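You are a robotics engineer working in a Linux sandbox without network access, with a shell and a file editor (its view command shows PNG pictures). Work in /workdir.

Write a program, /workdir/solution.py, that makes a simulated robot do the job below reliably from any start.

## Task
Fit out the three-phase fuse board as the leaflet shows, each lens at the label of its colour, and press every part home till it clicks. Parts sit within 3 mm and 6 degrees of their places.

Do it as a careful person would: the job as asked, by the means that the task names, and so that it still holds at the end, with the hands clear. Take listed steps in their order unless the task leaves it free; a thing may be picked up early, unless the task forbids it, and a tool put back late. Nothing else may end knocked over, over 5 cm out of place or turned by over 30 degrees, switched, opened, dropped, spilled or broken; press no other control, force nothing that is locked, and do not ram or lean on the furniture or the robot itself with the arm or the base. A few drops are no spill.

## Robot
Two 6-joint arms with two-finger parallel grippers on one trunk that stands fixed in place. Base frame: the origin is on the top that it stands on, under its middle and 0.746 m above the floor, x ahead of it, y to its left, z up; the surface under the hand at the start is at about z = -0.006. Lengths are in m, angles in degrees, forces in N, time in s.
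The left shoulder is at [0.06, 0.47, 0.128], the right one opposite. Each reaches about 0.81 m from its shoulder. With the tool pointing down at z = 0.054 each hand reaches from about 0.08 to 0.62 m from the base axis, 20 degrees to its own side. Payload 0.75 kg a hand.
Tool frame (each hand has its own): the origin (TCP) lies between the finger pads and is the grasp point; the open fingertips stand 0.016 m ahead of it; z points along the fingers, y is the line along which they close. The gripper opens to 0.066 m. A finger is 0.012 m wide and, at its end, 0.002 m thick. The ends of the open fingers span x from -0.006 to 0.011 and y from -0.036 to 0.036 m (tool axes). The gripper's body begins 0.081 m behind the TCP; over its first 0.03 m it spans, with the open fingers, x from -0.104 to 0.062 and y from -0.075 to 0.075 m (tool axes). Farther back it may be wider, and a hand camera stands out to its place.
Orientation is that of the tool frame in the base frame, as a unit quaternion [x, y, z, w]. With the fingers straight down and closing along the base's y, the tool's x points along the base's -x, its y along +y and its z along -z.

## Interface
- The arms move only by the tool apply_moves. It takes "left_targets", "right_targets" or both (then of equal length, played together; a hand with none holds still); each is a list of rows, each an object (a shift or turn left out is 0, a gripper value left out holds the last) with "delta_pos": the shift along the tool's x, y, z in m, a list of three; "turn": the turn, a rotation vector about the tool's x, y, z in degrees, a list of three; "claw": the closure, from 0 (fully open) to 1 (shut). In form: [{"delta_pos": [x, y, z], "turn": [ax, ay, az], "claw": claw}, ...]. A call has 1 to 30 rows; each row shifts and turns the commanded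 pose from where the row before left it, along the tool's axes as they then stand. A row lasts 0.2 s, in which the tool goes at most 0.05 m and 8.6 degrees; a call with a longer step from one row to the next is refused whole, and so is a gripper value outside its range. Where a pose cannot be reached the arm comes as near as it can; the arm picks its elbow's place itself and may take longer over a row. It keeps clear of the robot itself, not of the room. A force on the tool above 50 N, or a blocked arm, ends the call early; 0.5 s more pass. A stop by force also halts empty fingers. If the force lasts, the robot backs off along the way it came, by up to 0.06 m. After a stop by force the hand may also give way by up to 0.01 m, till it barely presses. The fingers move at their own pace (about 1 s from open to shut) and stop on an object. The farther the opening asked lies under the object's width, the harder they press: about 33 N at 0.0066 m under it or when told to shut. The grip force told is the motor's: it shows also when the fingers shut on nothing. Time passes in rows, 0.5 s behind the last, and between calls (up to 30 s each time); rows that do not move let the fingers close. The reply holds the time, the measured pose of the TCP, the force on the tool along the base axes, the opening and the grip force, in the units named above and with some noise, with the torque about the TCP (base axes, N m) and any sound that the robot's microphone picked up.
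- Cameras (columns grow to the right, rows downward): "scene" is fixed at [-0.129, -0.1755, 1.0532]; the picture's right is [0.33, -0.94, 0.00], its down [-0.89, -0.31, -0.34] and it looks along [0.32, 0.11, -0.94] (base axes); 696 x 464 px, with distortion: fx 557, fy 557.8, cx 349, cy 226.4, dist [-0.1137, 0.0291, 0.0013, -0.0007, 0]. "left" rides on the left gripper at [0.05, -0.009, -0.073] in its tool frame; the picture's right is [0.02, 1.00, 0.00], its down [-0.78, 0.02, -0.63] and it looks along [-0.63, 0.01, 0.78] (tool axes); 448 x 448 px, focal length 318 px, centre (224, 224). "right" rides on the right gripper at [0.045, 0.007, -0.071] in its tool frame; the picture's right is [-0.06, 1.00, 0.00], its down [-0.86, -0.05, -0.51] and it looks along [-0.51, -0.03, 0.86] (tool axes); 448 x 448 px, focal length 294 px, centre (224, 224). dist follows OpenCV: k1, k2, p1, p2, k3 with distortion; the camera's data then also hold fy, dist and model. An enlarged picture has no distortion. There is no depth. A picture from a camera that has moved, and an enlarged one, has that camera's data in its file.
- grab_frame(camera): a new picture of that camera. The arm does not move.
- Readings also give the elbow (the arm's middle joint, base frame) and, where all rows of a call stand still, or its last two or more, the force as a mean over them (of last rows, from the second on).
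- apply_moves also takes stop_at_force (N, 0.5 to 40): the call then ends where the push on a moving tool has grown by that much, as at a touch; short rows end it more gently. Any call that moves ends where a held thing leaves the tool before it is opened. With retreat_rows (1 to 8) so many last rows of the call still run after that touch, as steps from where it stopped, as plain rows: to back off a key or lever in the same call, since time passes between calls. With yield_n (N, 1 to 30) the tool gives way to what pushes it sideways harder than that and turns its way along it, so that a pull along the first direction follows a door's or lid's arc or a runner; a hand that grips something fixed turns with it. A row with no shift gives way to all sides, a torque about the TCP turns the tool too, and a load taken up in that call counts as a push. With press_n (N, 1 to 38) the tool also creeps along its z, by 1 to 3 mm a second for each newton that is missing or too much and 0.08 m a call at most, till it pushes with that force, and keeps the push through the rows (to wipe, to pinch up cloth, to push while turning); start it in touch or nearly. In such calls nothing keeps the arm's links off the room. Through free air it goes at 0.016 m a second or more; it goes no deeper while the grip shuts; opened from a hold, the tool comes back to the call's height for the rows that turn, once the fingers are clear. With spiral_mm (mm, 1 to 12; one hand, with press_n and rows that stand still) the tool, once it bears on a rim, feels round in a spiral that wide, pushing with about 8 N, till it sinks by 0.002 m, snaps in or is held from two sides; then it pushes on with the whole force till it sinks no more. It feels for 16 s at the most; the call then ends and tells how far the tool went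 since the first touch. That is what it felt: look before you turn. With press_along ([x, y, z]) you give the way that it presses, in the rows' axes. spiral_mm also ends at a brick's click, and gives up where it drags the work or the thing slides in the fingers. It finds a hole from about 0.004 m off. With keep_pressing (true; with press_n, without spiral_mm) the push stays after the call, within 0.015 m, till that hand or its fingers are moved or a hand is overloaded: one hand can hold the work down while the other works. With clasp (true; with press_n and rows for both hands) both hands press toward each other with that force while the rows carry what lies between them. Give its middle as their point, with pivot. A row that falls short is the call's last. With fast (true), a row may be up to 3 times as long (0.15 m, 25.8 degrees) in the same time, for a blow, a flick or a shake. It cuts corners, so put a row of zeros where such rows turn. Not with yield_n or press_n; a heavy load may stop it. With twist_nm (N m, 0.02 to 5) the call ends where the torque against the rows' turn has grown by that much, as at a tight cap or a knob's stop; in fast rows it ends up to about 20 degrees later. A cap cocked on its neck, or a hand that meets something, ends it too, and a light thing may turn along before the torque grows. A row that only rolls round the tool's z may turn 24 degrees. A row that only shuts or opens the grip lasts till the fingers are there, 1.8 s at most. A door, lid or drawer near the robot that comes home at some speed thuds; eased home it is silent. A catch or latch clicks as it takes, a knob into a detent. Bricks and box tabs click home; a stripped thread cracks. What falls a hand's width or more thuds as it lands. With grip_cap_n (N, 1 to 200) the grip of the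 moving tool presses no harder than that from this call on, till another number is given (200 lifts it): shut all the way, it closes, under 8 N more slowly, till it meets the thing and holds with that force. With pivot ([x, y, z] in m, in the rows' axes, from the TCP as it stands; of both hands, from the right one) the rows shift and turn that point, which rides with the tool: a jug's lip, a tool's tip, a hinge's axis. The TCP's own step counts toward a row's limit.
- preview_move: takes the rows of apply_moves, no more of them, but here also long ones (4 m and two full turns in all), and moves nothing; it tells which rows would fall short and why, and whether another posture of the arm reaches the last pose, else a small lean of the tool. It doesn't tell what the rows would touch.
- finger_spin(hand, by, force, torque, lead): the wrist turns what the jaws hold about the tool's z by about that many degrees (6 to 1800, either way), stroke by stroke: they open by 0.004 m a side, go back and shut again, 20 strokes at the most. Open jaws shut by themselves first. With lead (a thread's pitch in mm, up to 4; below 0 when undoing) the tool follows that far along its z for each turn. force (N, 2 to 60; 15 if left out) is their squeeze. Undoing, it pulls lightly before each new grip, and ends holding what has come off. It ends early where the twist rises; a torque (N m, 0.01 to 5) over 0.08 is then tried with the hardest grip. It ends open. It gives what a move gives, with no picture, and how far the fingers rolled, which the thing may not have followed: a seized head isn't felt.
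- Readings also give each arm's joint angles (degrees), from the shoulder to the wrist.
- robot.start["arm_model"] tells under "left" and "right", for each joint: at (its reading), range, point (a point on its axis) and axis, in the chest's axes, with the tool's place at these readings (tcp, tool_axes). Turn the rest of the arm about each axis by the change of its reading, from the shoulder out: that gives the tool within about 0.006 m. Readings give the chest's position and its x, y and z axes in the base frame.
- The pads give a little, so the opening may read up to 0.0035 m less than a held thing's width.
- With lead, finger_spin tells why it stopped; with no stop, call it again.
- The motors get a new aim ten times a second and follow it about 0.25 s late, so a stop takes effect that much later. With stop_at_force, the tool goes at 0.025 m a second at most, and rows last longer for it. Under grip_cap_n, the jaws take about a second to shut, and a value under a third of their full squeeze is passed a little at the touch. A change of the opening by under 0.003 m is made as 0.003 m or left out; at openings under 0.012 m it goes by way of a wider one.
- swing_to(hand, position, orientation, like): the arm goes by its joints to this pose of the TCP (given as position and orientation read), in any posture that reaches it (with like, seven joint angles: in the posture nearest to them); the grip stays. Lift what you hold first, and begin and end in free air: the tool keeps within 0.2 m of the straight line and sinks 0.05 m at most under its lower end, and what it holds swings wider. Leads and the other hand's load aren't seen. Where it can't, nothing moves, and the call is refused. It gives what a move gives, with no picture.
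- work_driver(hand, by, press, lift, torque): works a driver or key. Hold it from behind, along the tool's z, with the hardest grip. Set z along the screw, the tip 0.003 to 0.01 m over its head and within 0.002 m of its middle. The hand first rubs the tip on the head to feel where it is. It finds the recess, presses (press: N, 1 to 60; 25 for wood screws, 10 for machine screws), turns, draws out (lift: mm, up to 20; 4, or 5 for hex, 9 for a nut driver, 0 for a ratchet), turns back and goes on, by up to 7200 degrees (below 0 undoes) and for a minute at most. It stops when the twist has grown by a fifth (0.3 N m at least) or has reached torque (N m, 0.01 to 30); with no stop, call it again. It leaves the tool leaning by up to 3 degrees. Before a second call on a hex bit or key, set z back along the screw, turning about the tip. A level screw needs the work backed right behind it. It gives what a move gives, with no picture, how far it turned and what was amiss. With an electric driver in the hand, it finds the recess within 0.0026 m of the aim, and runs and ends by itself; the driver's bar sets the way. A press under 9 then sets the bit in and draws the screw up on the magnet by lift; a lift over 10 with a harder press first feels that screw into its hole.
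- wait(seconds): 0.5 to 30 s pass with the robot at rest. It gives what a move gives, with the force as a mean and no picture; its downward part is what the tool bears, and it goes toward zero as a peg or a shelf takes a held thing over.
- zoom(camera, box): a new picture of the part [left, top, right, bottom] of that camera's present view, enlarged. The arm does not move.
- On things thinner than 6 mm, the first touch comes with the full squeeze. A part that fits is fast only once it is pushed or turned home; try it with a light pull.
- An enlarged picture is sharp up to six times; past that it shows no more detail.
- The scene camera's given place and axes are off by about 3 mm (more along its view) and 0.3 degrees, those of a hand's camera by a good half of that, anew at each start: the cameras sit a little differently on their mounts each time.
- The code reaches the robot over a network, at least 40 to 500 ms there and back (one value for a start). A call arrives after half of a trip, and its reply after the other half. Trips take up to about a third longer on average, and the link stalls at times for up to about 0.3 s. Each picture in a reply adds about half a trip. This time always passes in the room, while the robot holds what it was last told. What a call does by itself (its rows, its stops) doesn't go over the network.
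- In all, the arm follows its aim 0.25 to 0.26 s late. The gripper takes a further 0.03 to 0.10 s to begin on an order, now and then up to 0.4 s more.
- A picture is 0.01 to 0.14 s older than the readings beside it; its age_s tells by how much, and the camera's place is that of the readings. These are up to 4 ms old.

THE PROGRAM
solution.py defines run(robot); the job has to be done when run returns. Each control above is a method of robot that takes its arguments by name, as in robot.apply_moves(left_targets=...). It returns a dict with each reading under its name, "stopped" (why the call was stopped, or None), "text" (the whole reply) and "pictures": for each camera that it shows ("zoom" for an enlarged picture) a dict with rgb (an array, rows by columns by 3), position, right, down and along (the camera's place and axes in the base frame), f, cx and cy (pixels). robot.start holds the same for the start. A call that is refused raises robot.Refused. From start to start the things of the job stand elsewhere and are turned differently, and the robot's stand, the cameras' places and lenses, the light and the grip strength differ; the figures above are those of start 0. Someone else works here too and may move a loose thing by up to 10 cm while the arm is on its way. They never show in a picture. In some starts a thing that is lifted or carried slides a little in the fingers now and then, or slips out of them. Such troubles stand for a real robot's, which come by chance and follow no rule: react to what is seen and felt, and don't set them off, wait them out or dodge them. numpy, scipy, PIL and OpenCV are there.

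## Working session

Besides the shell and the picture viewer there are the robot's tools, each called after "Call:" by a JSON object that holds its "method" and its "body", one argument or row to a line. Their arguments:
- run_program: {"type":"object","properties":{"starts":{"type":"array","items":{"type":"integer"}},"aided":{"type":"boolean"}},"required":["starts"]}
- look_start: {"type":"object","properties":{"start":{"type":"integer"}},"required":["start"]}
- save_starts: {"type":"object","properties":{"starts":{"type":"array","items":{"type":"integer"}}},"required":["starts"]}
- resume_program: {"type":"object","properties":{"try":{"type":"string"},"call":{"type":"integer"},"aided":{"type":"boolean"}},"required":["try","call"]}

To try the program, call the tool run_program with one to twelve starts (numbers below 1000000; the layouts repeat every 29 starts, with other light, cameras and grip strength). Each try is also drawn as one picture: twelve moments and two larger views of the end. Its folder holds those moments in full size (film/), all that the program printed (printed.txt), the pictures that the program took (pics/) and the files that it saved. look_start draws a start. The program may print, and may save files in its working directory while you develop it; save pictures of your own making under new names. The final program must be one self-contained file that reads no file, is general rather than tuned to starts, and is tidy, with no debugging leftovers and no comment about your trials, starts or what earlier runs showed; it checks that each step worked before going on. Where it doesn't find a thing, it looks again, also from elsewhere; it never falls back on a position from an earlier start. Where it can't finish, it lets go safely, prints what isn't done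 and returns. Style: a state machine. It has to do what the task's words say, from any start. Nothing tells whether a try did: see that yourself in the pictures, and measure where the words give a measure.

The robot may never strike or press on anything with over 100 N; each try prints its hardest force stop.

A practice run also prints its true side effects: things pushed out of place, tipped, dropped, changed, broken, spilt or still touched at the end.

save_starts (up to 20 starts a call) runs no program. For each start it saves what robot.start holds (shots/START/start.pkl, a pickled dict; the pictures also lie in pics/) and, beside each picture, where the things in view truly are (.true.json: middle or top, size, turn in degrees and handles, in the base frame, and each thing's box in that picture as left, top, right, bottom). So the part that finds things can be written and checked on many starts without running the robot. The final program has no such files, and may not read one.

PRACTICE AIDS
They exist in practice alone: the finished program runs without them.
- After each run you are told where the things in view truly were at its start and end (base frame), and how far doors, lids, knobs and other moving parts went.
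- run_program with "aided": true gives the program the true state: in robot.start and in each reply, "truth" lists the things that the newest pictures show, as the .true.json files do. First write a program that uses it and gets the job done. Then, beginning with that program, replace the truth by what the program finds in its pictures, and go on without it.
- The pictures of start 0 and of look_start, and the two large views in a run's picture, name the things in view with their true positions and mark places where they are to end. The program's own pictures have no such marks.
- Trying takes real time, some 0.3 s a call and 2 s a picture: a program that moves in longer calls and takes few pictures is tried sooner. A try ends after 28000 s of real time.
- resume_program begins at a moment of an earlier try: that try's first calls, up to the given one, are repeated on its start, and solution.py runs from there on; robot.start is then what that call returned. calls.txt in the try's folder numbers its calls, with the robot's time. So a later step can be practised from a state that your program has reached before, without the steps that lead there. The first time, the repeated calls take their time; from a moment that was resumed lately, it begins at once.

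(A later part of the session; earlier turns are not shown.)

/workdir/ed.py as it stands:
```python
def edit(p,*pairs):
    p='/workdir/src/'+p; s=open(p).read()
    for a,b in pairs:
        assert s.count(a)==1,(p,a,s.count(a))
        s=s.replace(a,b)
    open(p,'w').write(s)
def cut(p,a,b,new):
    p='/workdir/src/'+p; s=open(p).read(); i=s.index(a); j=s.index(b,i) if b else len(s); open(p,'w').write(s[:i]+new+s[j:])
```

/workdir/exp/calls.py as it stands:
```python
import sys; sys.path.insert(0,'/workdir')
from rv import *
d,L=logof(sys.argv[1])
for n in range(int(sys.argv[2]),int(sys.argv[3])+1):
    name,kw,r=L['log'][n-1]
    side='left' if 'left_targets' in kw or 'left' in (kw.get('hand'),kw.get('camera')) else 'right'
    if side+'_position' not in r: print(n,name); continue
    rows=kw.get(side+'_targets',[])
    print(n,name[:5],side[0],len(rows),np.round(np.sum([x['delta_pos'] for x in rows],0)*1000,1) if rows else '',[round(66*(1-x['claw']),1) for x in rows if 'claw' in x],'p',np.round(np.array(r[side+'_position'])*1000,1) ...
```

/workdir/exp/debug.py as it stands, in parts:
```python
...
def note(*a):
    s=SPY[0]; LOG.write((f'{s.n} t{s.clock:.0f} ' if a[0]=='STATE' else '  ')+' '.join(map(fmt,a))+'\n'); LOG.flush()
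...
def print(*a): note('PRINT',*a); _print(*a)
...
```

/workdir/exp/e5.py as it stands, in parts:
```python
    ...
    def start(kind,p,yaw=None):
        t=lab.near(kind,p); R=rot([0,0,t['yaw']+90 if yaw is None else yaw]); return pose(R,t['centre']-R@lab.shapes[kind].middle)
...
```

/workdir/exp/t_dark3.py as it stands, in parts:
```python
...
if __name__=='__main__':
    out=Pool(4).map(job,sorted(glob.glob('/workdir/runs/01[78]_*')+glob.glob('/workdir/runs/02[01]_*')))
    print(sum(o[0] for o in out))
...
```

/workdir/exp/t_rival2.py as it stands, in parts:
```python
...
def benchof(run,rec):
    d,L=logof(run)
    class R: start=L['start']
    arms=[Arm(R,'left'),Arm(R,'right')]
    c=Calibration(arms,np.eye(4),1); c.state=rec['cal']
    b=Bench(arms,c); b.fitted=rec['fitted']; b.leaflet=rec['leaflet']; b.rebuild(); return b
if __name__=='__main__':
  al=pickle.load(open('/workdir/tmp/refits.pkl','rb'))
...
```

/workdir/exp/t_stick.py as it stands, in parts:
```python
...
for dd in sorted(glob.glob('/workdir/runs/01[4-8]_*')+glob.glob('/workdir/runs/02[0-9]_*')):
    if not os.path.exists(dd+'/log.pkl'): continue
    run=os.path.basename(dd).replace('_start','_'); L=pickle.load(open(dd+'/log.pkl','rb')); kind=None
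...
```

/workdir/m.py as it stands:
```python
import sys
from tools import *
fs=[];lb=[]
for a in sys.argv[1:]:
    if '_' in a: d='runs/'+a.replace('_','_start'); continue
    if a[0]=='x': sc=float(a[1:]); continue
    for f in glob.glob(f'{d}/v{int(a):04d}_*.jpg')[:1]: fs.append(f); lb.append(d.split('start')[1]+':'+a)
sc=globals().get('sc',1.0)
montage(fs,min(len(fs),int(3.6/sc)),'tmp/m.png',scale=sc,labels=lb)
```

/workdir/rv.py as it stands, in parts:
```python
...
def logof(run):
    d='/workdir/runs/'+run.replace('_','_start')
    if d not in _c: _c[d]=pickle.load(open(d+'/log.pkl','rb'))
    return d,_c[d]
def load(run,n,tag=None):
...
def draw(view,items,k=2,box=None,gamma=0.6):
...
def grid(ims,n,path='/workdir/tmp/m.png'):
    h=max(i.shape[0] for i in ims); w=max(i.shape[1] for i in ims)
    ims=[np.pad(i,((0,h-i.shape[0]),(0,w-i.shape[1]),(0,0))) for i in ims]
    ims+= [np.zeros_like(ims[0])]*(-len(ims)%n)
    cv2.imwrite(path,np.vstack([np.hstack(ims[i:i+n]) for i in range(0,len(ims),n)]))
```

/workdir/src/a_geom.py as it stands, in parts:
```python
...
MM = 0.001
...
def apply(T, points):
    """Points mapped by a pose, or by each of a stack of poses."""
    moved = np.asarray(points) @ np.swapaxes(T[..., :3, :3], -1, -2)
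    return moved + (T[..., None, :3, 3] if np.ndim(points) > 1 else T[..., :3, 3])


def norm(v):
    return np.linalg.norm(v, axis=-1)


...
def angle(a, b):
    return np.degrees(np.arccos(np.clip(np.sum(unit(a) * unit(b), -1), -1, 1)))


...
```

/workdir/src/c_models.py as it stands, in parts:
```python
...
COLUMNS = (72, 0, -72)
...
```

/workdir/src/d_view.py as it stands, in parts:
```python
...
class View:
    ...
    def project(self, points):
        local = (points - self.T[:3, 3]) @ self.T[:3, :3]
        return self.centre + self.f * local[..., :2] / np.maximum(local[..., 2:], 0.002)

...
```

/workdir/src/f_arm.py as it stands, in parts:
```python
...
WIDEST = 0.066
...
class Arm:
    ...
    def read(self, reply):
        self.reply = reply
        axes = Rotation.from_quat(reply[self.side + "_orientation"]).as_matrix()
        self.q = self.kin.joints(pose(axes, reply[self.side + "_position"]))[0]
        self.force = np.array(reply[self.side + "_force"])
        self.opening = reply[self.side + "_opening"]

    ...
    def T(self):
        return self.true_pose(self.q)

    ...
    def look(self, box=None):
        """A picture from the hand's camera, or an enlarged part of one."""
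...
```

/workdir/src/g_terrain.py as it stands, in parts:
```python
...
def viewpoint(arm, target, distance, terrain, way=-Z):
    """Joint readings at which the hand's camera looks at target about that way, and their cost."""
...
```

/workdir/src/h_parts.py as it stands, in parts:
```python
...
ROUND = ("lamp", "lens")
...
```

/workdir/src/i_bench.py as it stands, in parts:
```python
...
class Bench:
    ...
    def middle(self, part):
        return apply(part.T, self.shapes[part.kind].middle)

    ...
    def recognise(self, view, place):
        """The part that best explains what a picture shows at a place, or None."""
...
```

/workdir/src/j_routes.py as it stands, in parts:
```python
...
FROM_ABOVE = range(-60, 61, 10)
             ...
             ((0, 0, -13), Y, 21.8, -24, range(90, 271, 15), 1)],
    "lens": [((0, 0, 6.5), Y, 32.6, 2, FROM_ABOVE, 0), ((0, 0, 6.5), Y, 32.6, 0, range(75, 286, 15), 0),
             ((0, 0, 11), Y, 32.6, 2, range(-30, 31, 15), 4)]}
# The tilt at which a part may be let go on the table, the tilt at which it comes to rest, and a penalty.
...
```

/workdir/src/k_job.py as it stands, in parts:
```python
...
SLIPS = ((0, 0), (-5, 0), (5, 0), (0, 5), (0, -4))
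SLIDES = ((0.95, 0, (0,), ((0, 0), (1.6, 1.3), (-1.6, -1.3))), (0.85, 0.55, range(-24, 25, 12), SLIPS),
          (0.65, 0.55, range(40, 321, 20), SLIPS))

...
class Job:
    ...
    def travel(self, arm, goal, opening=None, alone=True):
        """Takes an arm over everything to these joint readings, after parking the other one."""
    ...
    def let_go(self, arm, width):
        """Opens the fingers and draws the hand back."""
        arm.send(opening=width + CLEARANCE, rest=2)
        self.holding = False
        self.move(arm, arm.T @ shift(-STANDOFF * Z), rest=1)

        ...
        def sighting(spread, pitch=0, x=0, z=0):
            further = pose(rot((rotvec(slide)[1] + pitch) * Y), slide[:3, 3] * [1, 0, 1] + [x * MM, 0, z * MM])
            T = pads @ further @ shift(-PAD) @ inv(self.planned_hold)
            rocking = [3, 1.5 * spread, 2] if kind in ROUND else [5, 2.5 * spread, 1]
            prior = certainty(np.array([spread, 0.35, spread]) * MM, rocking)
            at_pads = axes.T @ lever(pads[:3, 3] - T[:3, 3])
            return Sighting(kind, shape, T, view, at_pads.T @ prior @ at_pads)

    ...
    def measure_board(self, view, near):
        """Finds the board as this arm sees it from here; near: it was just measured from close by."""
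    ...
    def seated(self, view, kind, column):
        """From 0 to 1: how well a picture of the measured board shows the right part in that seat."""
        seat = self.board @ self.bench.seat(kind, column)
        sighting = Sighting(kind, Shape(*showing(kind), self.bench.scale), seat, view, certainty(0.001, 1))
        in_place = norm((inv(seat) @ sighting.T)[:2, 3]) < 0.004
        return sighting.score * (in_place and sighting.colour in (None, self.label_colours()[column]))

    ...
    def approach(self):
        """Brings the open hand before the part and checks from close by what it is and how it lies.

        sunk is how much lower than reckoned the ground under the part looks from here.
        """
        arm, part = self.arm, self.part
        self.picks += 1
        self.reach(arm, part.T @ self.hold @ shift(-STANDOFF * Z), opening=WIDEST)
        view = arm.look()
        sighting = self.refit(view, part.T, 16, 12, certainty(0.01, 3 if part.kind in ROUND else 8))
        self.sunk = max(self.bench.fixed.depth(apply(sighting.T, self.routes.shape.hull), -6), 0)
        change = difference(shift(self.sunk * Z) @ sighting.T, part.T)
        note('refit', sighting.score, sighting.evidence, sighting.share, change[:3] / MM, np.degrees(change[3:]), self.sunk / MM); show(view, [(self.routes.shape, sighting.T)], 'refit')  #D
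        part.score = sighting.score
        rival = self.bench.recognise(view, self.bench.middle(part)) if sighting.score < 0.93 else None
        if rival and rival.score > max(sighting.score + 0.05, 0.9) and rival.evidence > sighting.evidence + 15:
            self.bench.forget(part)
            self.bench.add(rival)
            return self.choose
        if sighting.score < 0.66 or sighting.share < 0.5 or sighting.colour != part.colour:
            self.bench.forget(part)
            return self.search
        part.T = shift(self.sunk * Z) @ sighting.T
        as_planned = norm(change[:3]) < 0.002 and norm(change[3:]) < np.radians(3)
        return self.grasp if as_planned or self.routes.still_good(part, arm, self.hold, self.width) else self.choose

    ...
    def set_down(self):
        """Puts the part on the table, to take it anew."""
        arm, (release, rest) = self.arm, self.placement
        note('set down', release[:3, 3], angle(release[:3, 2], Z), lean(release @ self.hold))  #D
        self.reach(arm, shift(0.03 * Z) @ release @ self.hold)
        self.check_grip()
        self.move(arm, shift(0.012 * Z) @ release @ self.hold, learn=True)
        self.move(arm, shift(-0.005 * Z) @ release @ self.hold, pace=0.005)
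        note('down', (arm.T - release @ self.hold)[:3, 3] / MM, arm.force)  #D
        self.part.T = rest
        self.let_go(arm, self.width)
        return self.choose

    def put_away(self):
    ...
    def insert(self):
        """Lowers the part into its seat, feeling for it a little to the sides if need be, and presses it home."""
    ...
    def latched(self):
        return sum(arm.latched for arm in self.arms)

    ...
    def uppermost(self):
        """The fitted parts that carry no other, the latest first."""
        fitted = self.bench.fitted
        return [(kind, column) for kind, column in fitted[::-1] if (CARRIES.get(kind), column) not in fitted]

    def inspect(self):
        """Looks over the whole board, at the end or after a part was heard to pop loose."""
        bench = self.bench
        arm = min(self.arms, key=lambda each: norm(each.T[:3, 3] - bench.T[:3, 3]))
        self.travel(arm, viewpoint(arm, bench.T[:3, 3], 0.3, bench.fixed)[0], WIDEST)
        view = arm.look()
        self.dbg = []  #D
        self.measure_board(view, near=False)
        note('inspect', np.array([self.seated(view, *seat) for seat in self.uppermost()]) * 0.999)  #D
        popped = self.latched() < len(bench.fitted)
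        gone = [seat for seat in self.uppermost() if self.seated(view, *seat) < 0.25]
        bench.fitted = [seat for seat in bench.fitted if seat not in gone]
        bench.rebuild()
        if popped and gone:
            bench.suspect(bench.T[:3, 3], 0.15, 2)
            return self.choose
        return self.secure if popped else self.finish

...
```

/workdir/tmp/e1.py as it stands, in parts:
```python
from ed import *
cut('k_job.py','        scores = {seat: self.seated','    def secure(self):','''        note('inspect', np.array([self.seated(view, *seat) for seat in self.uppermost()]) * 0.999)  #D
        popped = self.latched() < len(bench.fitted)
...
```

```bash
cd /workdir
python3 - <<'EOF'
import pickle,numpy as np
out=pickle.load(open('/workdir/tmp/stick.pkl','rb'))
L=[o for o in out if o[2]=='lens']; print(len(L))
for o in sorted(L,key=lambda o:o[10])[:22]: print(o[0],o[3][0],o[4],'jump %.1f ret %.1f z %.1f op %.1f'%(o[5],o[6],o[8][2],o[10]))
print(np.percentile([o[8][2] for o in L],[0,2,10,50,90,98,100]))
print('short retreats',[(o[0],o[2],round(float(o[6]),1)) for o in out if o[6]<41.5])
EOF
sed -n 1,78p src/c_models.py
```

```text
202
022_92 l y(0,6)p0 jump 5.5 ret 37.1 z -2.7 op -2.3
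015_28 r y(0,7)p10 jump 4.9 ret 44.1 z -3.6 op -2.3
017_59 l y(0,6)p0 jump 7.2 ret 47.7 z -3.9 op -2.2
022_78 r y(0,6)p0 jump 4.6 ret 42.0 z -3.4 op -2.1
022_88 l y(0,6)p0 jump 3.1 ret 45.5 z -4.0 op -2.1
015_11 r y(0,6)p0 jump 0.6 ret 58.6 z -1.5 op -2.1
020_77 r y(0,6)p0 jump 0.9 ret 46.3 z 0.5 op -2.0
022_83 l y(0,6)p0 jump 6.4 ret 28.3 z -0.9 op -2.0
014_9 l y(0,6)p0 jump 0.1 ret 47.5 z -2.4 op -2.0
015_2 r y(0,7)p10 jump 1.7 ret 44.9 z -2.8 op -2.0
021_79 l y(0,6)p0 jump 3.5 ret 47.4 z -1.3 op -1.9
015_10 l y(0,7)p10 jump 4.5 ret 48.3 z -3.1 op -1.9
014_14 r y(0,6)p0 jump 4.0 ret 47.0 z 0.4 op -1.9
017_52 r y(0,7)p10 jump 0.6 ret 46.2 z -2.4 op -1.8
021_77 r y(0,6)p0 jump 0.6 ret 47.0 z 0.3 op -1.8
022_91 l y(0,7)p10 jump 10.4 ret 43.8 z -2.1 op -1.8
014_4 l x(0,7)p20 jump 0.6 ret 42.0 z 2.1 op -1.7
016_44 r y(0,6)p0 jump 4.7 ret 44.3 z 0.8 op -1.7
022_95 r y(0,6)p0 jump 0.2 ret 47.3 z -0.2 op -1.7
016_41 r y(0,6)p0 jump 0.2 ret 46.3 z -1.2 op -1.7
014_16 r y(0,6)p0 jump 7.1 ret 44.5 z -1.1 op -1.6
017_61 l y(0,7)p20 jump 8.3 ret 45.9 z 2.8 op -1.6
[-4.    -3.1   -1.39   0.095  1.5    2.494  4.2  ]
short retreats [('015_13', 'lamp', 41.5), ('016_40', 'lens', 39.9), ('016_49', 'lamp', 41.3), ('016_49', 'carrier', 41.4), ('021_79', 'base', 40.6), ('022_83', 'lens', 28.3), ('022_92', 'lens', 37.1)]


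# ---------------------------------------------------------------- the kit (mm, at scale 1)
# The board's frame lies in the middle of its top, x toward the labels. A part's frame lies in
# the face that it is seated on, with the board's axes once it is fitted.

COLUMNS = (72, 0, -72)
FUSE_ROW, LAMP_ROW, LABEL_ROW = -28, 52, 80.5
MAT_LEVEL, TABLE_LEVEL = -42, -54
SIDES = (-1, 1)
DOME = [(16.45 * np.cos(a), 13 + 12 * np.sin(a)) for a in np.radians([0, 15, 30, 45, 60, 75, 88])]
SOLIDS = {
    "base": [(block(78, 36, 0, 24, radius=4, bevel=1.5), WHITE)]
    + [(lathe([(2.9, -9), (2.9, 0)], x=26 * k, n=12), BRASS) for k in SIDES],
    "lamp": [(lathe([(10.9, -24), (10.9, 0)]), BLACK), (lathe([(18.85, 0), (18.85, 7.8), (17.8, 9)]), BLACK),
             (lathe([(11.95, 9), (11.95, 15.8), (11, 17)]), STEEL), (lathe([(5.7, 17), (5.3, 19), (3.4, 21)], n=16), STEEL)],
    "carrier": [(block(60, 30, 0, 10, radius=4, bevel=1.5), WHITE), (block(50, 18, 10, 26, radius=5.5, bevel=2.3), WHITE)]
    + [(block(14, 4, -13, 0, x=20 * k), BRASS) for k in SIDES],
    "lens": [(lathe([(16.45, 0)] + DOME), GLASS)]}
MARKS = {
    "base": [(oblong(14.8, 4.8, 24, x=20 * k), HOLE, 1) for k in SIDES]
    + [(circle(3, 24, x=33 * k, n=14), BRASS, 1) for k in SIDES],
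    "lamp": [(circle(18.85, 7.8), BLACK, 1), (circle(17.8, 9), BLACK, 1),
             (circle(11.95, 15.8), STEEL, 1), (circle(11, 17), BLACK, 1)],
    "carrier": [], "lens": [(circle(12, 0), GLASS, -1)]}
SEATS = {"base": (FUSE_ROW, 0, 0), "lamp": (LAMP_ROW, 0, 0), "carrier": (FUSE_ROW, 0, 24), "lens": (LAMP_ROW, 0, 9)}
ENTRY = {"base": 9, "lamp": 24, "carrier": 13, "lens": 8}  # the height over its seat at which a part enters it


def seat_place(kind, column):
    return np.array(SEATS[kind]) + COLUMNS[column] * Y


def part_shapes(scale):
    return {kind: Shape(SOLIDS[kind], MARKS[kind], scale) for kind in SOLIDS}


def showing(kind, place=0):
    """The solids and marks of a part that still show once it is fitted."""
    return ([(points + place, material) for points, material in SOLIDS[kind] if points[:, 2].min() >= 0],
            [(outline + place, material, side) for outline, material, side in MARKS[kind] if side > 0])


def board_shape(scale, fitted=()):
    """The board with the parts that are fitted, each given as (kind, column)."""
    solids = [(block(176, 236, MAT_LEVEL, -6, radius=4), WOOD), (block(180, 240, -6, 0, radius=6), BROWN)]
    marks = []
    for y in COLUMNS:
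        marks += [(circle(11.3, 0, LAMP_ROW, y), HOLE, 1), (oblong(11, 40, 0, LABEL_ROW, y), LABEL, 1)]
        marks += [(circle(3.3, 0, FUSE_ROW + 26 * k, y, n=12), HOLE, 1) for k in SIDES]
    for kind, column in fitted:
        more_solids, more_marks = showing(kind, seat_place(kind, column))
        solids, marks = solids + more_solids, marks + more_marks
    return Shape(solids, marks, scale, spacing=2.5)


def print_shape(scale):
    """The labels and the lamps' holes on the board."""
    return Shape([(block(11, 40, -1, 0, LABEL_ROW, y), LABEL) for y in COLUMNS]
                 + [(lathe([(11.3, -1), (11.3, 0)], LAMP_ROW, y), HOLE) for y in COLUMNS], [], scale, spacing=20)


def kit_shape(scale):
    """The mat with its racks and the blocks round the board."""
    solids = [(block(270, 760, TABLE_LEVEL, MAT_LEVEL, radius=8), GREEN)]
    for y, k in itertools.product((196, 264, 332), SIDES):
        solids += [(block(64, 5, MAT_LEVEL, MAT_LEVEL + 11, 52, y + 8.5 * k), WOOD),
                   (block(48, 5, MAT_LEVEL, MAT_LEVEL + 15, -62, y + 7.5 * k), WOOD)]
    solids += [(block(6, 196, MAT_LEVEL, MAT_LEVEL + 26, 52 + 15 * k, -260), WOOD) for k in SIDES]
    return Shape(solids + [(block(200, 260, MAT_LEVEL, MAT_LEVEL + 14), WOOD)], [], scale, spacing=5)


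def leaflet_shape(side, height=290, margin=0):
    """One end of the leaflet's stand, from its front corner on."""
    ends = sorted([side * margin, -side * 260])
    return Shape([(frustum((0, -margin, 0.73 * height, *ends), (height, 0.73 * height - margin - 1, 0.73 * height, *ends)),
                   WHITE)], spacing=100)
```

```bash
cd /workdir && sed -n 484,487p runs/022_start83/calls.txt | cut -c1-150; cat > solution.py <<'EOF'
import numpy as np
def run(robot):
    p0=np.array(robot.start['left_position'])
    from scipy.spatial.transform import Rotation as R
    A=R.from_quat(robot.start['left_orientation']).as_matrix()
    def go(tag,rows):
        r=robot.apply_moves(left_targets=rows)
        print(tag,np.round((np.array(r['left_position'])-p0)@A*1000,1),np.round(np.array(r['left_force'])@A,1),r['left_opening'],[l for l in r['text'].split('\n') if l.startswith(('heard','stopped'))])
        return (np.array(r['left_position'])-p0)@A
    d=go('open',[{'claw':1-42.7/66},{'delta_pos':[0,0,0]}])
    s=-np.sign(d[1])
    for k in range(6):
        d=go('pull',[{'delta_pos':[0,0.005*s,0]}])
        if d[1]*s>-0.001: break
    go('back',[{'delta_pos':[0,-0.005*s*(k+1),0]}])
    for k in range(5): go('up',[{'delta_pos':[0,0,-0.01]}])
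    robot.grab_frame(camera='left')
EOF
```

```text
484 721.3 s apply_moves
485 723.4 s apply_moves
486 725.4 s apply_moves
487 725.5 s grab_frame
```

Call:
{"method": "resume_program", "body": {
  "try": "runs/022_start83",
  "call": 484,
  "aided": true
}}

```text
start 83: the program ran to its end; ended at 730 s after 9 calls; force stops 0; side effects: the hand isn't clear of fb lens red; picture: runs/023_start83/film.png
truly, at the start (base frame, m): porcelain fuse base middle [0.247, 0.43, 0.018], turned 4.0 degrees; porcelain fuse base middle [0.445, 0.337, 0.018], turned -126.0 degrees; porcelain fuse base middle [0.378, 0.259, 0.027], turned -42.0 degrees; panel lamp body middle [0.445, -0.137, 0.031], turned -122.0 degrees; panel lamp body middle [0.23, -0.017, 0.03], turned 17.0 degrees; panel lamp body middle [0.361, -0.336, 0.019], turned 114.0 degrees; porcelain fuse carrier middle [0.325, 0.406, 0.023], turned 79.0 degrees; porcelain fuse carrier middle [0.189, 0.352, 0.023], turned -34.0 degrees; porcelain fuse carrier middle [0.268, 0.231, 0.03], turned 23.0 degrees; lamp lens middle [0.24, -0.209, 0.021], turned 110.0 degrees; lamp lens middle [0.318, -0.156, 0.021], turned -45.0 degrees; yellow link lead middle [0.318, -0.494, 0.0]; three-phase fuse board middle [0.344, 0.048, 0.03], turned -85.0 degrees; fuse board kit board middle [0.344, 0.048, 0.015], turned -85.0 degrees
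truly, at the end (base frame, m): porcelain fuse base middle [0.317, 0.045, 0.059], turned 95.0 degrees; porcelain fuse base middle [0.323, -0.025, 0.059], turned -85.0 degrees; porcelain fuse base middle [0.31, 0.115, 0.059], turned -85.0 degrees; panel lamp body middle [0.394, 0.052, 0.05], turned -75.0 degrees; panel lamp body middle [0.388, 0.122, 0.05], turned 128.0 degrees; panel lamp body middle [0.401, -0.017, 0.05], turned 105.0 degrees; porcelain fuse carrier middle [0.31, 0.115, 0.081], turned -85.0 degrees; porcelain fuse carrier middle [0.323, -0.025, 0.081], turned 95.0 degrees; porcelain fuse carrier middle [0.317, 0.045, 0.082], turned 95.0 degrees; lamp lens middle [0.388, 0.122, 0.072], turned 116.0 degrees; lamp lens middle [0.284, -0.359, 0.009], turned 52.0 degrees; lamp lens middle [0.318, -0.156, 0.021], turned -45.0 degrees; three-phase fuse board middle [0.344, 0.048, 0.03], turned -85.0 degrees; fuse board kit board middle [0.344, 0.048, 0.015], turned -85.0 degrees; yellow link plug middle [0.26, -0.466, 0.002], turned 85.0 degrees; yellow link plug middle [0.236, -0.481, 0.002], turned 68.0 degrees
open [-0.1  5.8  0.2] [-3.8  0.9  0.3] 0.0425 []
pull [ 0.1 -1.   5.5] [-1.5  0.4 -3.4] 0.0427 []
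back [ 1.  -1.1  7.6] [ 3.2 -0.6 -2.6] 0.0427 []
up [4.  0.  5.5] [9.3 0.8 2.8] 0.0427 []
up [ 4.1 -0.2 -0.8] [ 3.9 -0.2  3. ] 0.0427 []
up [ 3.9 -0.4 -6.7] [ 0.8 -0.5  5.3] 0.0427 []
up [  3.8   0.3 -15.7] [ 0.7 -0.6  5. ] 0.0427 []
up [  3.8   0.4 -25.9] [ 0.2 -0.1  4.7] 0.0427 []
```

```bash
cd /workdir && cat > solution.py <<'EOF'
import numpy as np
def run(robot):
    p0=np.array(robot.start['left_position'])
    from scipy.spatial.transform import Rotation as R
    A=R.from_quat(robot.start['left_orientation']).as_matrix()
    def go(tag,rows):
        r=robot.apply_moves(left_targets=rows)
        print(tag,np.round((np.array(r['left_position'])-p0)@A*1000,1),np.round(np.array(r['left_force'])@A,1),r['left_opening'],[l for l in r['text'].split('\n') if l.startswith(('heard','stopped'))])
        return (np.array(r['left_position'])-p0)@A
    for o in (42.7,46.7,50.7,54.7,58.7): d=go('open',[{'claw':1-o/66},{'delta_pos':[0,0,0]}])
    go('up',[{'delta_pos':[0,0,-0.011]}]*6)
EOF
```

```text
(no output)
```

Call:
{"method": "resume_program", "body": {
  "try": "runs/022_start83",
  "call": 484,
  "aided": true
}}

```text
start 83: the program ran to its end; ended at 730 s after 6 calls; force stops 0; side effects: none; picture: runs/024_start83/film.png
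truly, at the start (base frame, m): porcelain fuse base middle [0.247, 0.43, 0.018], turned 4.0 degrees; porcelain fuse base middle [0.445, 0.337, 0.018], turned -126.0 degrees; porcelain fuse base middle [0.378, 0.259, 0.027], turned -42.0 degrees; panel lamp body middle [0.445, -0.137, 0.031], turned -122.0 degrees; panel lamp body middle [0.23, -0.017, 0.03], turned 17.0 degrees; panel lamp body middle [0.361, -0.336, 0.019], turned 114.0 degrees; porcelain fuse carrier middle [0.325, 0.406, 0.023], turned 79.0 degrees; porcelain fuse carrier middle [0.189, 0.352, 0.023], turned -34.0 degrees; porcelain fuse carrier middle [0.268, 0.231, 0.03], turned 23.0 degrees; lamp lens middle [0.24, -0.209, 0.021], turned 110.0 degrees; lamp lens middle [0.318, -0.156, 0.021], turned -45.0 degrees; yellow link lead middle [0.318, -0.494, 0.0]; three-phase fuse board middle [0.344, 0.048, 0.03], turned -85.0 degrees; fuse board kit board middle [0.344, 0.048, 0.015], turned -85.0 degrees
truly, at the end (base frame, m): porcelain fuse base middle [0.317, 0.045, 0.059], turned 95.0 degrees; porcelain fuse base middle [0.323, -0.025, 0.059], turned -85.0 degrees; porcelain fuse base middle [0.31, 0.115, 0.059], turned -85.0 degrees; panel lamp body middle [0.394, 0.052, 0.05], turned -75.0 degrees; panel lamp body middle [0.388, 0.122, 0.05], turned 128.0 degrees; panel lamp body middle [0.401, -0.017, 0.05], turned 105.0 degrees; porcelain fuse carrier middle [0.31, 0.115, 0.081], turned -85.0 degrees; porcelain fuse carrier middle [0.323, -0.025, 0.081], turned 95.0 degrees; porcelain fuse carrier middle [0.317, 0.045, 0.082], turned 95.0 degrees; lamp lens middle [0.388, 0.122, 0.072], turned 116.0 degrees; lamp lens middle [0.284, -0.359, 0.009], turned 52.0 degrees; lamp lens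 middle [0.318, -0.156, 0.021], turned -45.0 degrees; three-phase fuse board middle [0.344, 0.048, 0.03], turned -85.0 degrees; fuse board kit board middle [0.344, 0.048, 0.015], turned -85.0 degrees; yellow link plug middle [0.26, -0.466, 0.002], turned 85.0 degrees; yellow link plug middle [0.236, -0.481, 0.002], turned 68.0 degrees
open [-0.1  5.9  0.1] [-3.8  0.9  0.3] 0.0422 []
open [-0.2  7.7  0.2] [-3.7  1.9 -0.6] 0.046 []
open [-0.3  1.8  0.3] [-2.7  0.6 -0.6] 0.051 []
open [0.6 1.1 0.4] [1.6 0.  0.6] 0.055 []
open [0.6 1.2 0.3] [4.2 1.  0.8] 0.059 []
up [  3.3   0.3 -43.1] [1.4 0.2 4.5] 0.059 []
```

```bash
cd /workdir && PYTHONPATH=. python3 - <<'EOF'
from ed import *
edit('k_job.py',('''                self.let_go(arm, self.width)
                self.tries = 0
''','''                self.let_go(arm, 0.047 if self.part.kind in ROUND else self.width)  # wide, lest a tip catch under the rim
                self.tries = 0
'''))
edit('j_routes.py',('''    "lens": [((0, 0, 6.5), Y, 32.6, 2, FROM_ABOVE, 0), ((0, 0, 6.5), Y, 32.6, 0, range(75, 286, 15), 0),
             ((0, 0, 11), Y, 32.6, 2, range(-30, 31, 15), 4)]}''','''    "lens": [((0, 0, 8.5), Y, 32.6, 4, FROM_ABOVE, 0), ((0, 0, 6.5), Y, 32.6, 0, range(75, 286, 15), 0),
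             ((0, 0, 11.5), Y, 32.6, 4, range(-30, 31, 15), 4)]}'''))
EOF
n=$(grep -n "choose lens" runs/022_start86/log.txt | sed -n 3p | cut -d: -f1); sed -n "$n,560p" runs/022_start86/log.txt | grep -vE "feel|STATE|pre " | cut -c1-105 | head -50;  ls runs/022_start86/v0{49,5[0-4]}* | xargs -n1 basename | tr '\n' ' '
```

```text
  choose lens 1 49.2 right [0.18 -0.45 0.01] tilt 154.5 y(0,6)p150 lean 28.4
  refit 0.99 97.3 1 [-1.3 -1.3 -1.2] [1.3 -0.3 -0.0] 0
  at [1.1 0.0 0.6] [-0.10 -0.25 -0.10] [1.0 -2.3 4.1]
  closed 29.3 30.2
  hold 0.86 [-5.6 0.3 4.3] [-1 -179 -2] -2.77
  route 4.28 8.86 48.5
  hover right [65 38 58 -26 90 -80] lean 29.7
  hold 0.95 [-11.2 0.1 10.3] [-0 -178 -1] -2.77
  board 0.93 2330.3 [-0.27 0.18 -0.45] [-0.04 0.04 0.30]
  hold 0.99 [-11.4 0.1 10.7] [-0 -178 0] -2.77
  board 0.92 2318.4 [-0.11 0.16 -0.61] [0.01 0.03 0.20]
  miss 1.88 kin [1.1 -1.6 16.9] seen [1.1 -1.4 16.4] [-0.08 0.23 -0.18]
  peck -0.3 0 [0.3 -1.2 16.1] 7.4
  push 0 [-6.4 -9.8 7.3] [-1.6 -1.2 15.6] [-0.28 0.31 -0.16]
v0491_refit.jpg v0499_hold.jpg v0501_board.jpg v0505_board.jpg v0513_board.jpg v0521_board.jpg v0529_board.jpg v0537_board.jpg v0545_board.jpg 
```

```bash
cd /workdir && python3 - <<'EOF'
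import sys; sys.path.insert(0,'/workdir'); sys.path.insert(0,'/workdir/exp')
from t_rival2 import *
ims=[]
for n,tag in ((491,'refit'),(499,'hold'),(501,'board'),(505,'board')):
    v,rec=load('022_86',n,tag); b=benchof('022_86',rec); T=rec['items'][-1]; sh=b.shapes['lens']
    ims.append(draw(v,[(sh,T)],k=2.5,box=(v.project(apply(T,sh.middle)),80)))
grid(ims,4)
EOF
```

```text
(no output)
```

View /workdir/tmp/m.png

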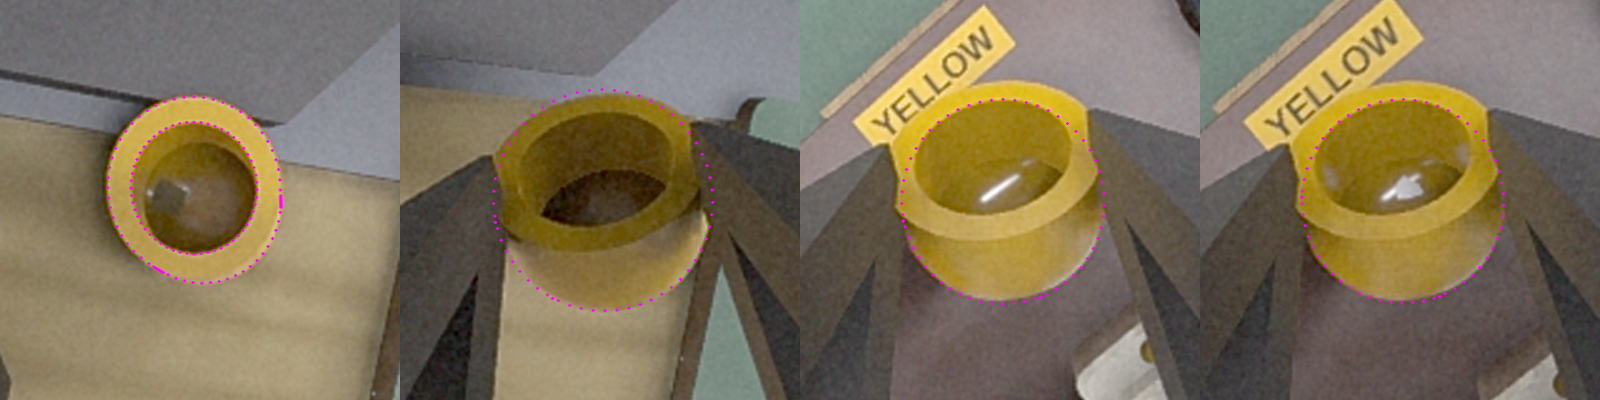

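```bash
cd /workdir && sed -n 585,866p runs/022_start86/log.txt | grep -E "STATE|PRINT|route|choose|verify|inspect|meet|heard" | cut -c1-90 | tr '\n' '|' | sed -E 's/ +/ /g; s/ t[0-9]+ STATE//g'; python3 m.py 022_86 489 842 844; ls runs/022_start86/v084*
```

```text
 PRINT insert: the lens does not enter its seat|545 recover|547 route| route 4.06 8.81 48.5|548 align|554 insert| PRINT insert: the lens does not enter its seat|626 recover|628 route| route 4.38 8.87 48.5|629 set_down|634 choose| choose lens 1 0 right [0.12 -0.30 0.01] tilt 0 y(0,6)p0 lean 0|634 approach|636 grasp|643 route| route 0 8 47.8|644 align| PRINT align: the lens does not come over its seat|662 recover|664 route| route 0.06 8.05 47.8|665 align|683 insert| PRINT insert: the lens does not enter its seat|755 recover|757 route| route 0.23 8.21 48.0|758 set_down| PRINT set_down: the right arm was stopped|761 recover|763 put_away|768 search|775 choose| choose lens 1 24.9 left [0.16 0.03 0.02] tilt 154.5 y(0,6)p135 lean 20.4|775 approach|778 grasp|785 route| route inf inf 24.5|786 hand_over| meet y(-1,5)p136 x(0,6)p0 ([-81 1 108 68 34 -80] 30.1) ([43 26 82 78 87 -21] 39.0)|799 route| route 8.21 8.2 48.0|800 set_down|805 choose| choose lens 1 0.2 right [0.12 -0.30 0.01] tilt 0 y(0,6)p0 lean 0|805 approach|807 grasp|814 route| route 0.2 8.2 48.0|815 align|833 insert| [ 838 apply_moves ['heard: snap']|841 verify| verify lens True 1|842 choose|842 inspect| inspect [1.00 0.00 1.00 0.68 0.79 0.50]|844 finish| PRINT Not fitted (counted from the left): lens 3|runs/022_start86/v0842_board.jpg
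runs/022_start86/v0844_board.jpg
```

View /workdir/tmp/m.png

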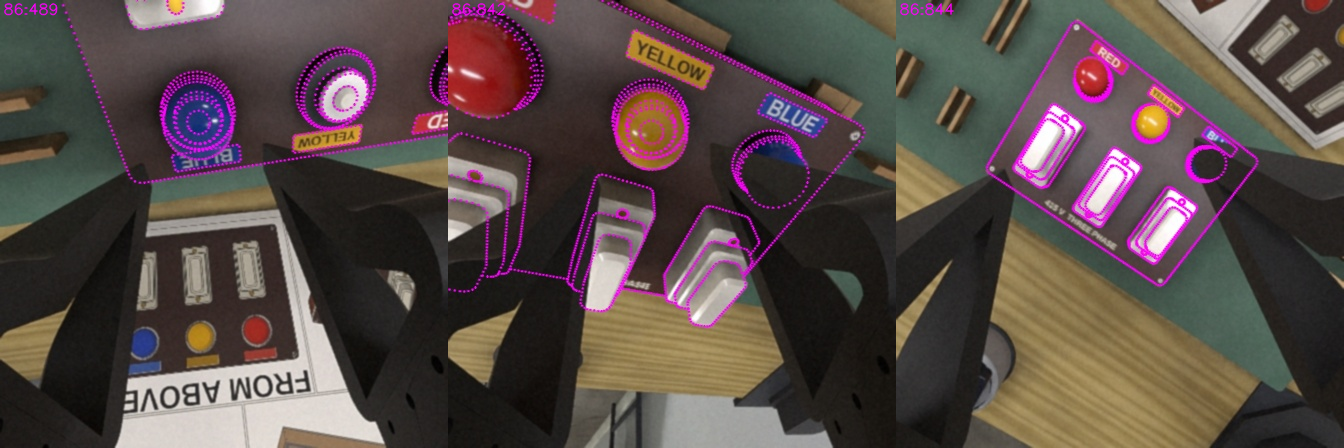

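```bash
cd /workdir && PYTHONPATH=. python3 - <<'EOF'
from ed import *
edit('k_job.py',('''        self.travel(arm, viewpoint(arm, bench.T[:3, 3], 0.3, bench.fixed)[0], WIDEST)
        view = arm.look()
        self.dbg = []  #D
        self.measure_board(view, near=False)
        note('inspect', np.array([self.seated(view, *seat) for seat in self.uppermost()]) * 0.999)  #D
        popped = self.latched() < len(bench.fitted)
        gone = [seat for seat in self.uppermost() if self.seated(view, *seat) < 0.25]
''','''        gone = self.uppermost()
        for y in sorted(COLUMNS, key=abs):
            self.travel(arm, viewpoint(arm, apply(bench.T, y * MM * Y), 0.3, bench.fixed)[0], WIDEST)
            view = arm.look()
            self.dbg = []  #D
            self.measure_board(view, near=False)
            note('inspect', np.array([self.seated(view, *seat) for seat in self.uppermost()]) * 0.999)  #D
            gone = [seat for seat in gone if self.seated(view, *seat) < 0.25]
            if not gone:
                break
        popped = self.latched() < len(bench.fitted)
'''),
('''(0.65, 0.55, range(40, 321, 20), SLIPS))''','''(0.65, 0.55, (-60, -40, 40, 60), SLIPS))'''),
('''        rival = self.bench.recognise(view, self.bench.middle(part)) if sighting.score < 0.93 else None
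        if rival and rival.score > max(sighting.score + 0.05, 0.9) and rival.evidence > sighting.evidence + 15:
''','''        in_doubt = sighting.score < 0.93 or part.kind == "lens"  # a lens has the same outline either way up
        rival = self.bench.recognise(view, self.bench.middle(part)) if in_doubt else None
        if rival and rival.score > np.clip(sighting.score + 0.05, 0.9, 0.95) and rival.evidence > sighting.evidence + 15:
'''))
EOF
sed -n 121,134p runs/022_start75/log.txt | cut -c1-110; echo; sed -n 634,645p runs/022_start78/log.txt | cut -c1-110; echo; sed -n 118,134p runs/022_start78/log.txt | grep -v feel| cut -c1-110; echo; sed -n 470,497p runs/022_start94/log.txt | grep -vE "feel|board" | cut -c1-110
cat > exp/t_rival3.py <<'EOF'
import sys,re; sys.path.insert(0,'/workdir'); sys.path.insert(0,'/workdir/exp')
from t_rival2 import *
from multiprocessing import Pool
def job(dd):
    run=os.path.basename(dd).replace('_start','_'); res=[]; n=0
    if not os.path.exists(dd+'/log.pkl'): return 0,[]
    d,L=logof(run); T=open(d+'/log.txt').read().split('\n'); rf=[]; st=None
    for l in T:
        if l.startswith('  choose'): kind=l.split()[1]
        if 'STATE' in l: st=l.split()[-1]
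        if l.startswith('  refit') and st=='approach': rf.append((kind,float(l.split()[1]),float(l.split()[2])))
    for (kind,sc,ev),rec in zip(rf,[r for r in L['views'] if r['tag']=='refit']):
        if kind!='lens' or sc<0.66: continue
        v,rec=load(run,rec['n'],'refit'); b=benchof(run,rec); P=rec['items'][0]; n+=1
        r=b.recognise(v,apply(P,b.shapes[kind].middle))
        if r and r.evidence>ev+8: res.append((run,rec['n'],int(angle(P[:3,2],Z)),sc,ev,r.kind,int(angle(r.T[:3,2],Z)),round(float(r.score),2),int(r.evidence)))
    return n,res
if __name__=='__main__':
    out=Pool(4).map(job,sorted(glob.glob('/workdir/runs/01[78]_*')+glob.glob('/workdir/runs/02[012]_*')))
    print(sum(o[0] for o in out))
    for r in [r for o in out for r in o[1]][:25]: print(r)
EOF
OMP_NUM_THREADS=1 timeout 550 python3 exp/t_rival3.py
```

```text
  board 0.99 1093.6 [1.2 1.0 -1.6] [0.35 -0.01 0.17]
  verify base True 1
117 t220 STATE choose
  choose base 2 27.5 left [0.20 0.39 0.02] tilt 1.16 y(-20,11)p41 lean 41.1
117 t220 STATE approach
  refit 0.99 214.5 0.85 [-0.32 0.84 -0.27] [-0.04 0.78 0.42] 0.43
119 t224 STATE grasp
  pre [-0.1 0.2 -20.2]
  feel [-0.6 -0.8 -3.9] [-1.0 -8.6 16.2]
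  feel [-0.6 -1.4 -10.5] [-7.8 -11.4 36.0]
  blocked [-0.6 -1.3 -17.2] [-7.8 -11.4 36.0]
  [ 124 apply_moves ['stopped in row 1 (left hand): the force on the tool passed its limit at 58 N (the readin
125 t234 STATE search
  search [0.22 0.40 0.01] 0 5.08

579 t801 STATE choose
  choose lens 1 39.9 right [0.22 -0.49 0.01] tilt 1.11 y(0,8)p30 lean 31.1
579 t801 STATE approach
  refit 1 64.1 1 [0.6 1.8 -0.2] [0.76 -0.12 -0.01] 1.64
581 t804 STATE grasp
  pre [0.8 0.1 -19.4]
  feel [-0.23 -0.05 0.28] [1.2 1.2 3.4]
  feel [-0.0 -0.1 -3.8] [2.4 7.0 18.5]
  feel [0.1 -0.3 -10.1] [1.3 12.0 45.2]
  blocked [0.1 -0.3 -10.1] [1.3 12.0 45.2]
  [ 587 apply_moves ['stopped in row 1 (right hand): the force on the tool passed its limit at 53 N (the readi
588 t813 STATE search

  at [-0.57 -0.36 0.11] [0.17 0.06 -0.09] [-1.8 -7.5 2.8]
  closed 34.0 34.6
121 t208 STATE route
  hold 0.99 [1.9 0.2 -0.7] [1.3 0.0 -0.2] -0.6
  route 0.01 9.59 50.8
122 t208 STATE align
  hover right [55 20 84 -2 79 -124] lean 1.56
  hold 0.85 [1.8 0.2 -0.7] [1.5 0.0 -0.2] -0.6
  board 1 214.8 [-1.6 -0.2 0.5] [0.76 0.50 0.02]
  hold 0.84 [1.8 0.1 -0.7] [1.8 -0.2 -0.2] -0.6
  board 1 74.3 [-1.6 -0.5 0.2] [0.75 0.44 -0.04]
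  PRINT align: the board cannot be made out
128 t216 STATE recover
130 t219 STATE route

  at [0.76 0.83 0.62] [-0.00 -0.20 -0.19] [-2.0 6.7 4.3]
  closed 16.0 16.9
423 t598 STATE route
  hold 0.9 [-0.22 0.08 -0.81] [-0.27 0.44 0.13] -0.85
  route 4.6 12.3 49.0
424 t598 STATE align
  hover left [-75 48 35 23 91 104] lean 19.6
  hold 0.83 [2.6 0.0 0.9] [0.3 1.9 -0.3] -0.85
  hold 0.7 [5.8 0.0 3.5] [0.5 1.9 -0.4] -0.85
  miss 4.82 kin [0.1 -0.5 18.3] seen [-4.8 -0.1 17.4] [-0.23 0.31 -0.01]
  hold 0.62 [3.5 0.2 -0.3] [-1.1 2.5 -0.5] -0.85
  miss 4.32 kin [1.5 -0.9 14.6] seen [4.4 -0.1 17.3] [0.59 0.39 -0.60]
  hold 0.66 [6.8 0.1 0.7] [-1.6 3.0 -0.7] -0.85
  miss 5.15 kin [-1.1 -0.2 17.1] seen [-5.0 0.2 16.6] [0.77 0.84 -0.08]
  hold 0.66 [10.0 0.1 2.2] [-1.3 1.1 -0.5] -0.85
  miss 3.31 kin [-0.3 0.0 21.0] seen [-3.7 0.1 20.4] [-0.1 -1.7 -0.1]
  PRINT align: the fuse carrier does not come over its seat
442 t616 STATE recover
444 t619 STATE route
  hold 0.52 [6.5 0.0 2.9] [0.8 -1.7 -0.1] -0.85
  PRINT route: the fuse carrier cannot be made out in the fingers
445 t619 STATE recover
446 t621 STATE route
150
('022_86', 636, 6, 0.97, 57.4, 'lens', 179, 0.97, 90)
('022_89', 404, 22, 0.96, 53.5, 'lens', 0, 1.0, 64)
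('022_92', 446, 1, 1.0, 67.5, 'lens', 0, 1.0, 77)
```

```bash
cd /workdir && python3 - <<'EOF'
import sys,re; sys.path.insert(0,'/workdir'); sys.path.insert(0,'/workdir/exp')
from t_rival2 import *
A=[]
for f in sorted(glob.glob('/workdir/runs/022*/log.txt')):
    L=open(f).read().split('\n')
    for i,l in enumerate(L):
        if l.startswith('  feel') and L[i+1].startswith('  feel'):
            g=re.findall(r'\[([^\]]*)\]',l); p=np.array(g[0].split(),float); F=np.array(g[1].split(),float)
            j=i
            while L[j].startswith('  feel'): j+=1
            A.append((p[2],round(norm(F),1),F[2],L[j].split()[0]))
A.sort(); print(len(A),[(float(a),float(b),float(c),d) for a,b,c,d in A[:12]])
ims=[]; d,L=logof('022_94')
for rec in [r for r in L['views'] if 424<=r['n']<=446 and r['tag'] in('hold','board','badhold')][:8]:
    v,rec=load('022_94',rec['n'],rec['tag']); b=benchof('022_94',rec); T=rec['items'][-1]; sh=b.shapes['carrier']
    ims.append(draw(v,[(sh,T)],k=1.5,box=(v.project(apply(T,sh.middle)),130),gamma=1.5))
grid(ims[:3]+ims[5:6],4)
EOF
```

```text
524 [(-5.5, 10.0, 10.0, '223'), (-4.3, 9.1, 9.1, '174'), (-4.1, 18.7, 0.4, '412'), (-3.9, 18.4, 16.2, 'blocked'), (-3.8, 5.6, 3.0, '562'), (-3.8, 9.7, 9.6, '461'), (-3.8, 19.9, 18.5, 'blocked'), (-3.3, 8.7, 0.9, 'at'), (-3.0, 4.3, 4.0, '562'), (-2.9, 4.0, 3.1, 'at'), (-2.8, 3.8, 3.5, '562'), (-2.7, 11.1, 9.9, '288')]
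```

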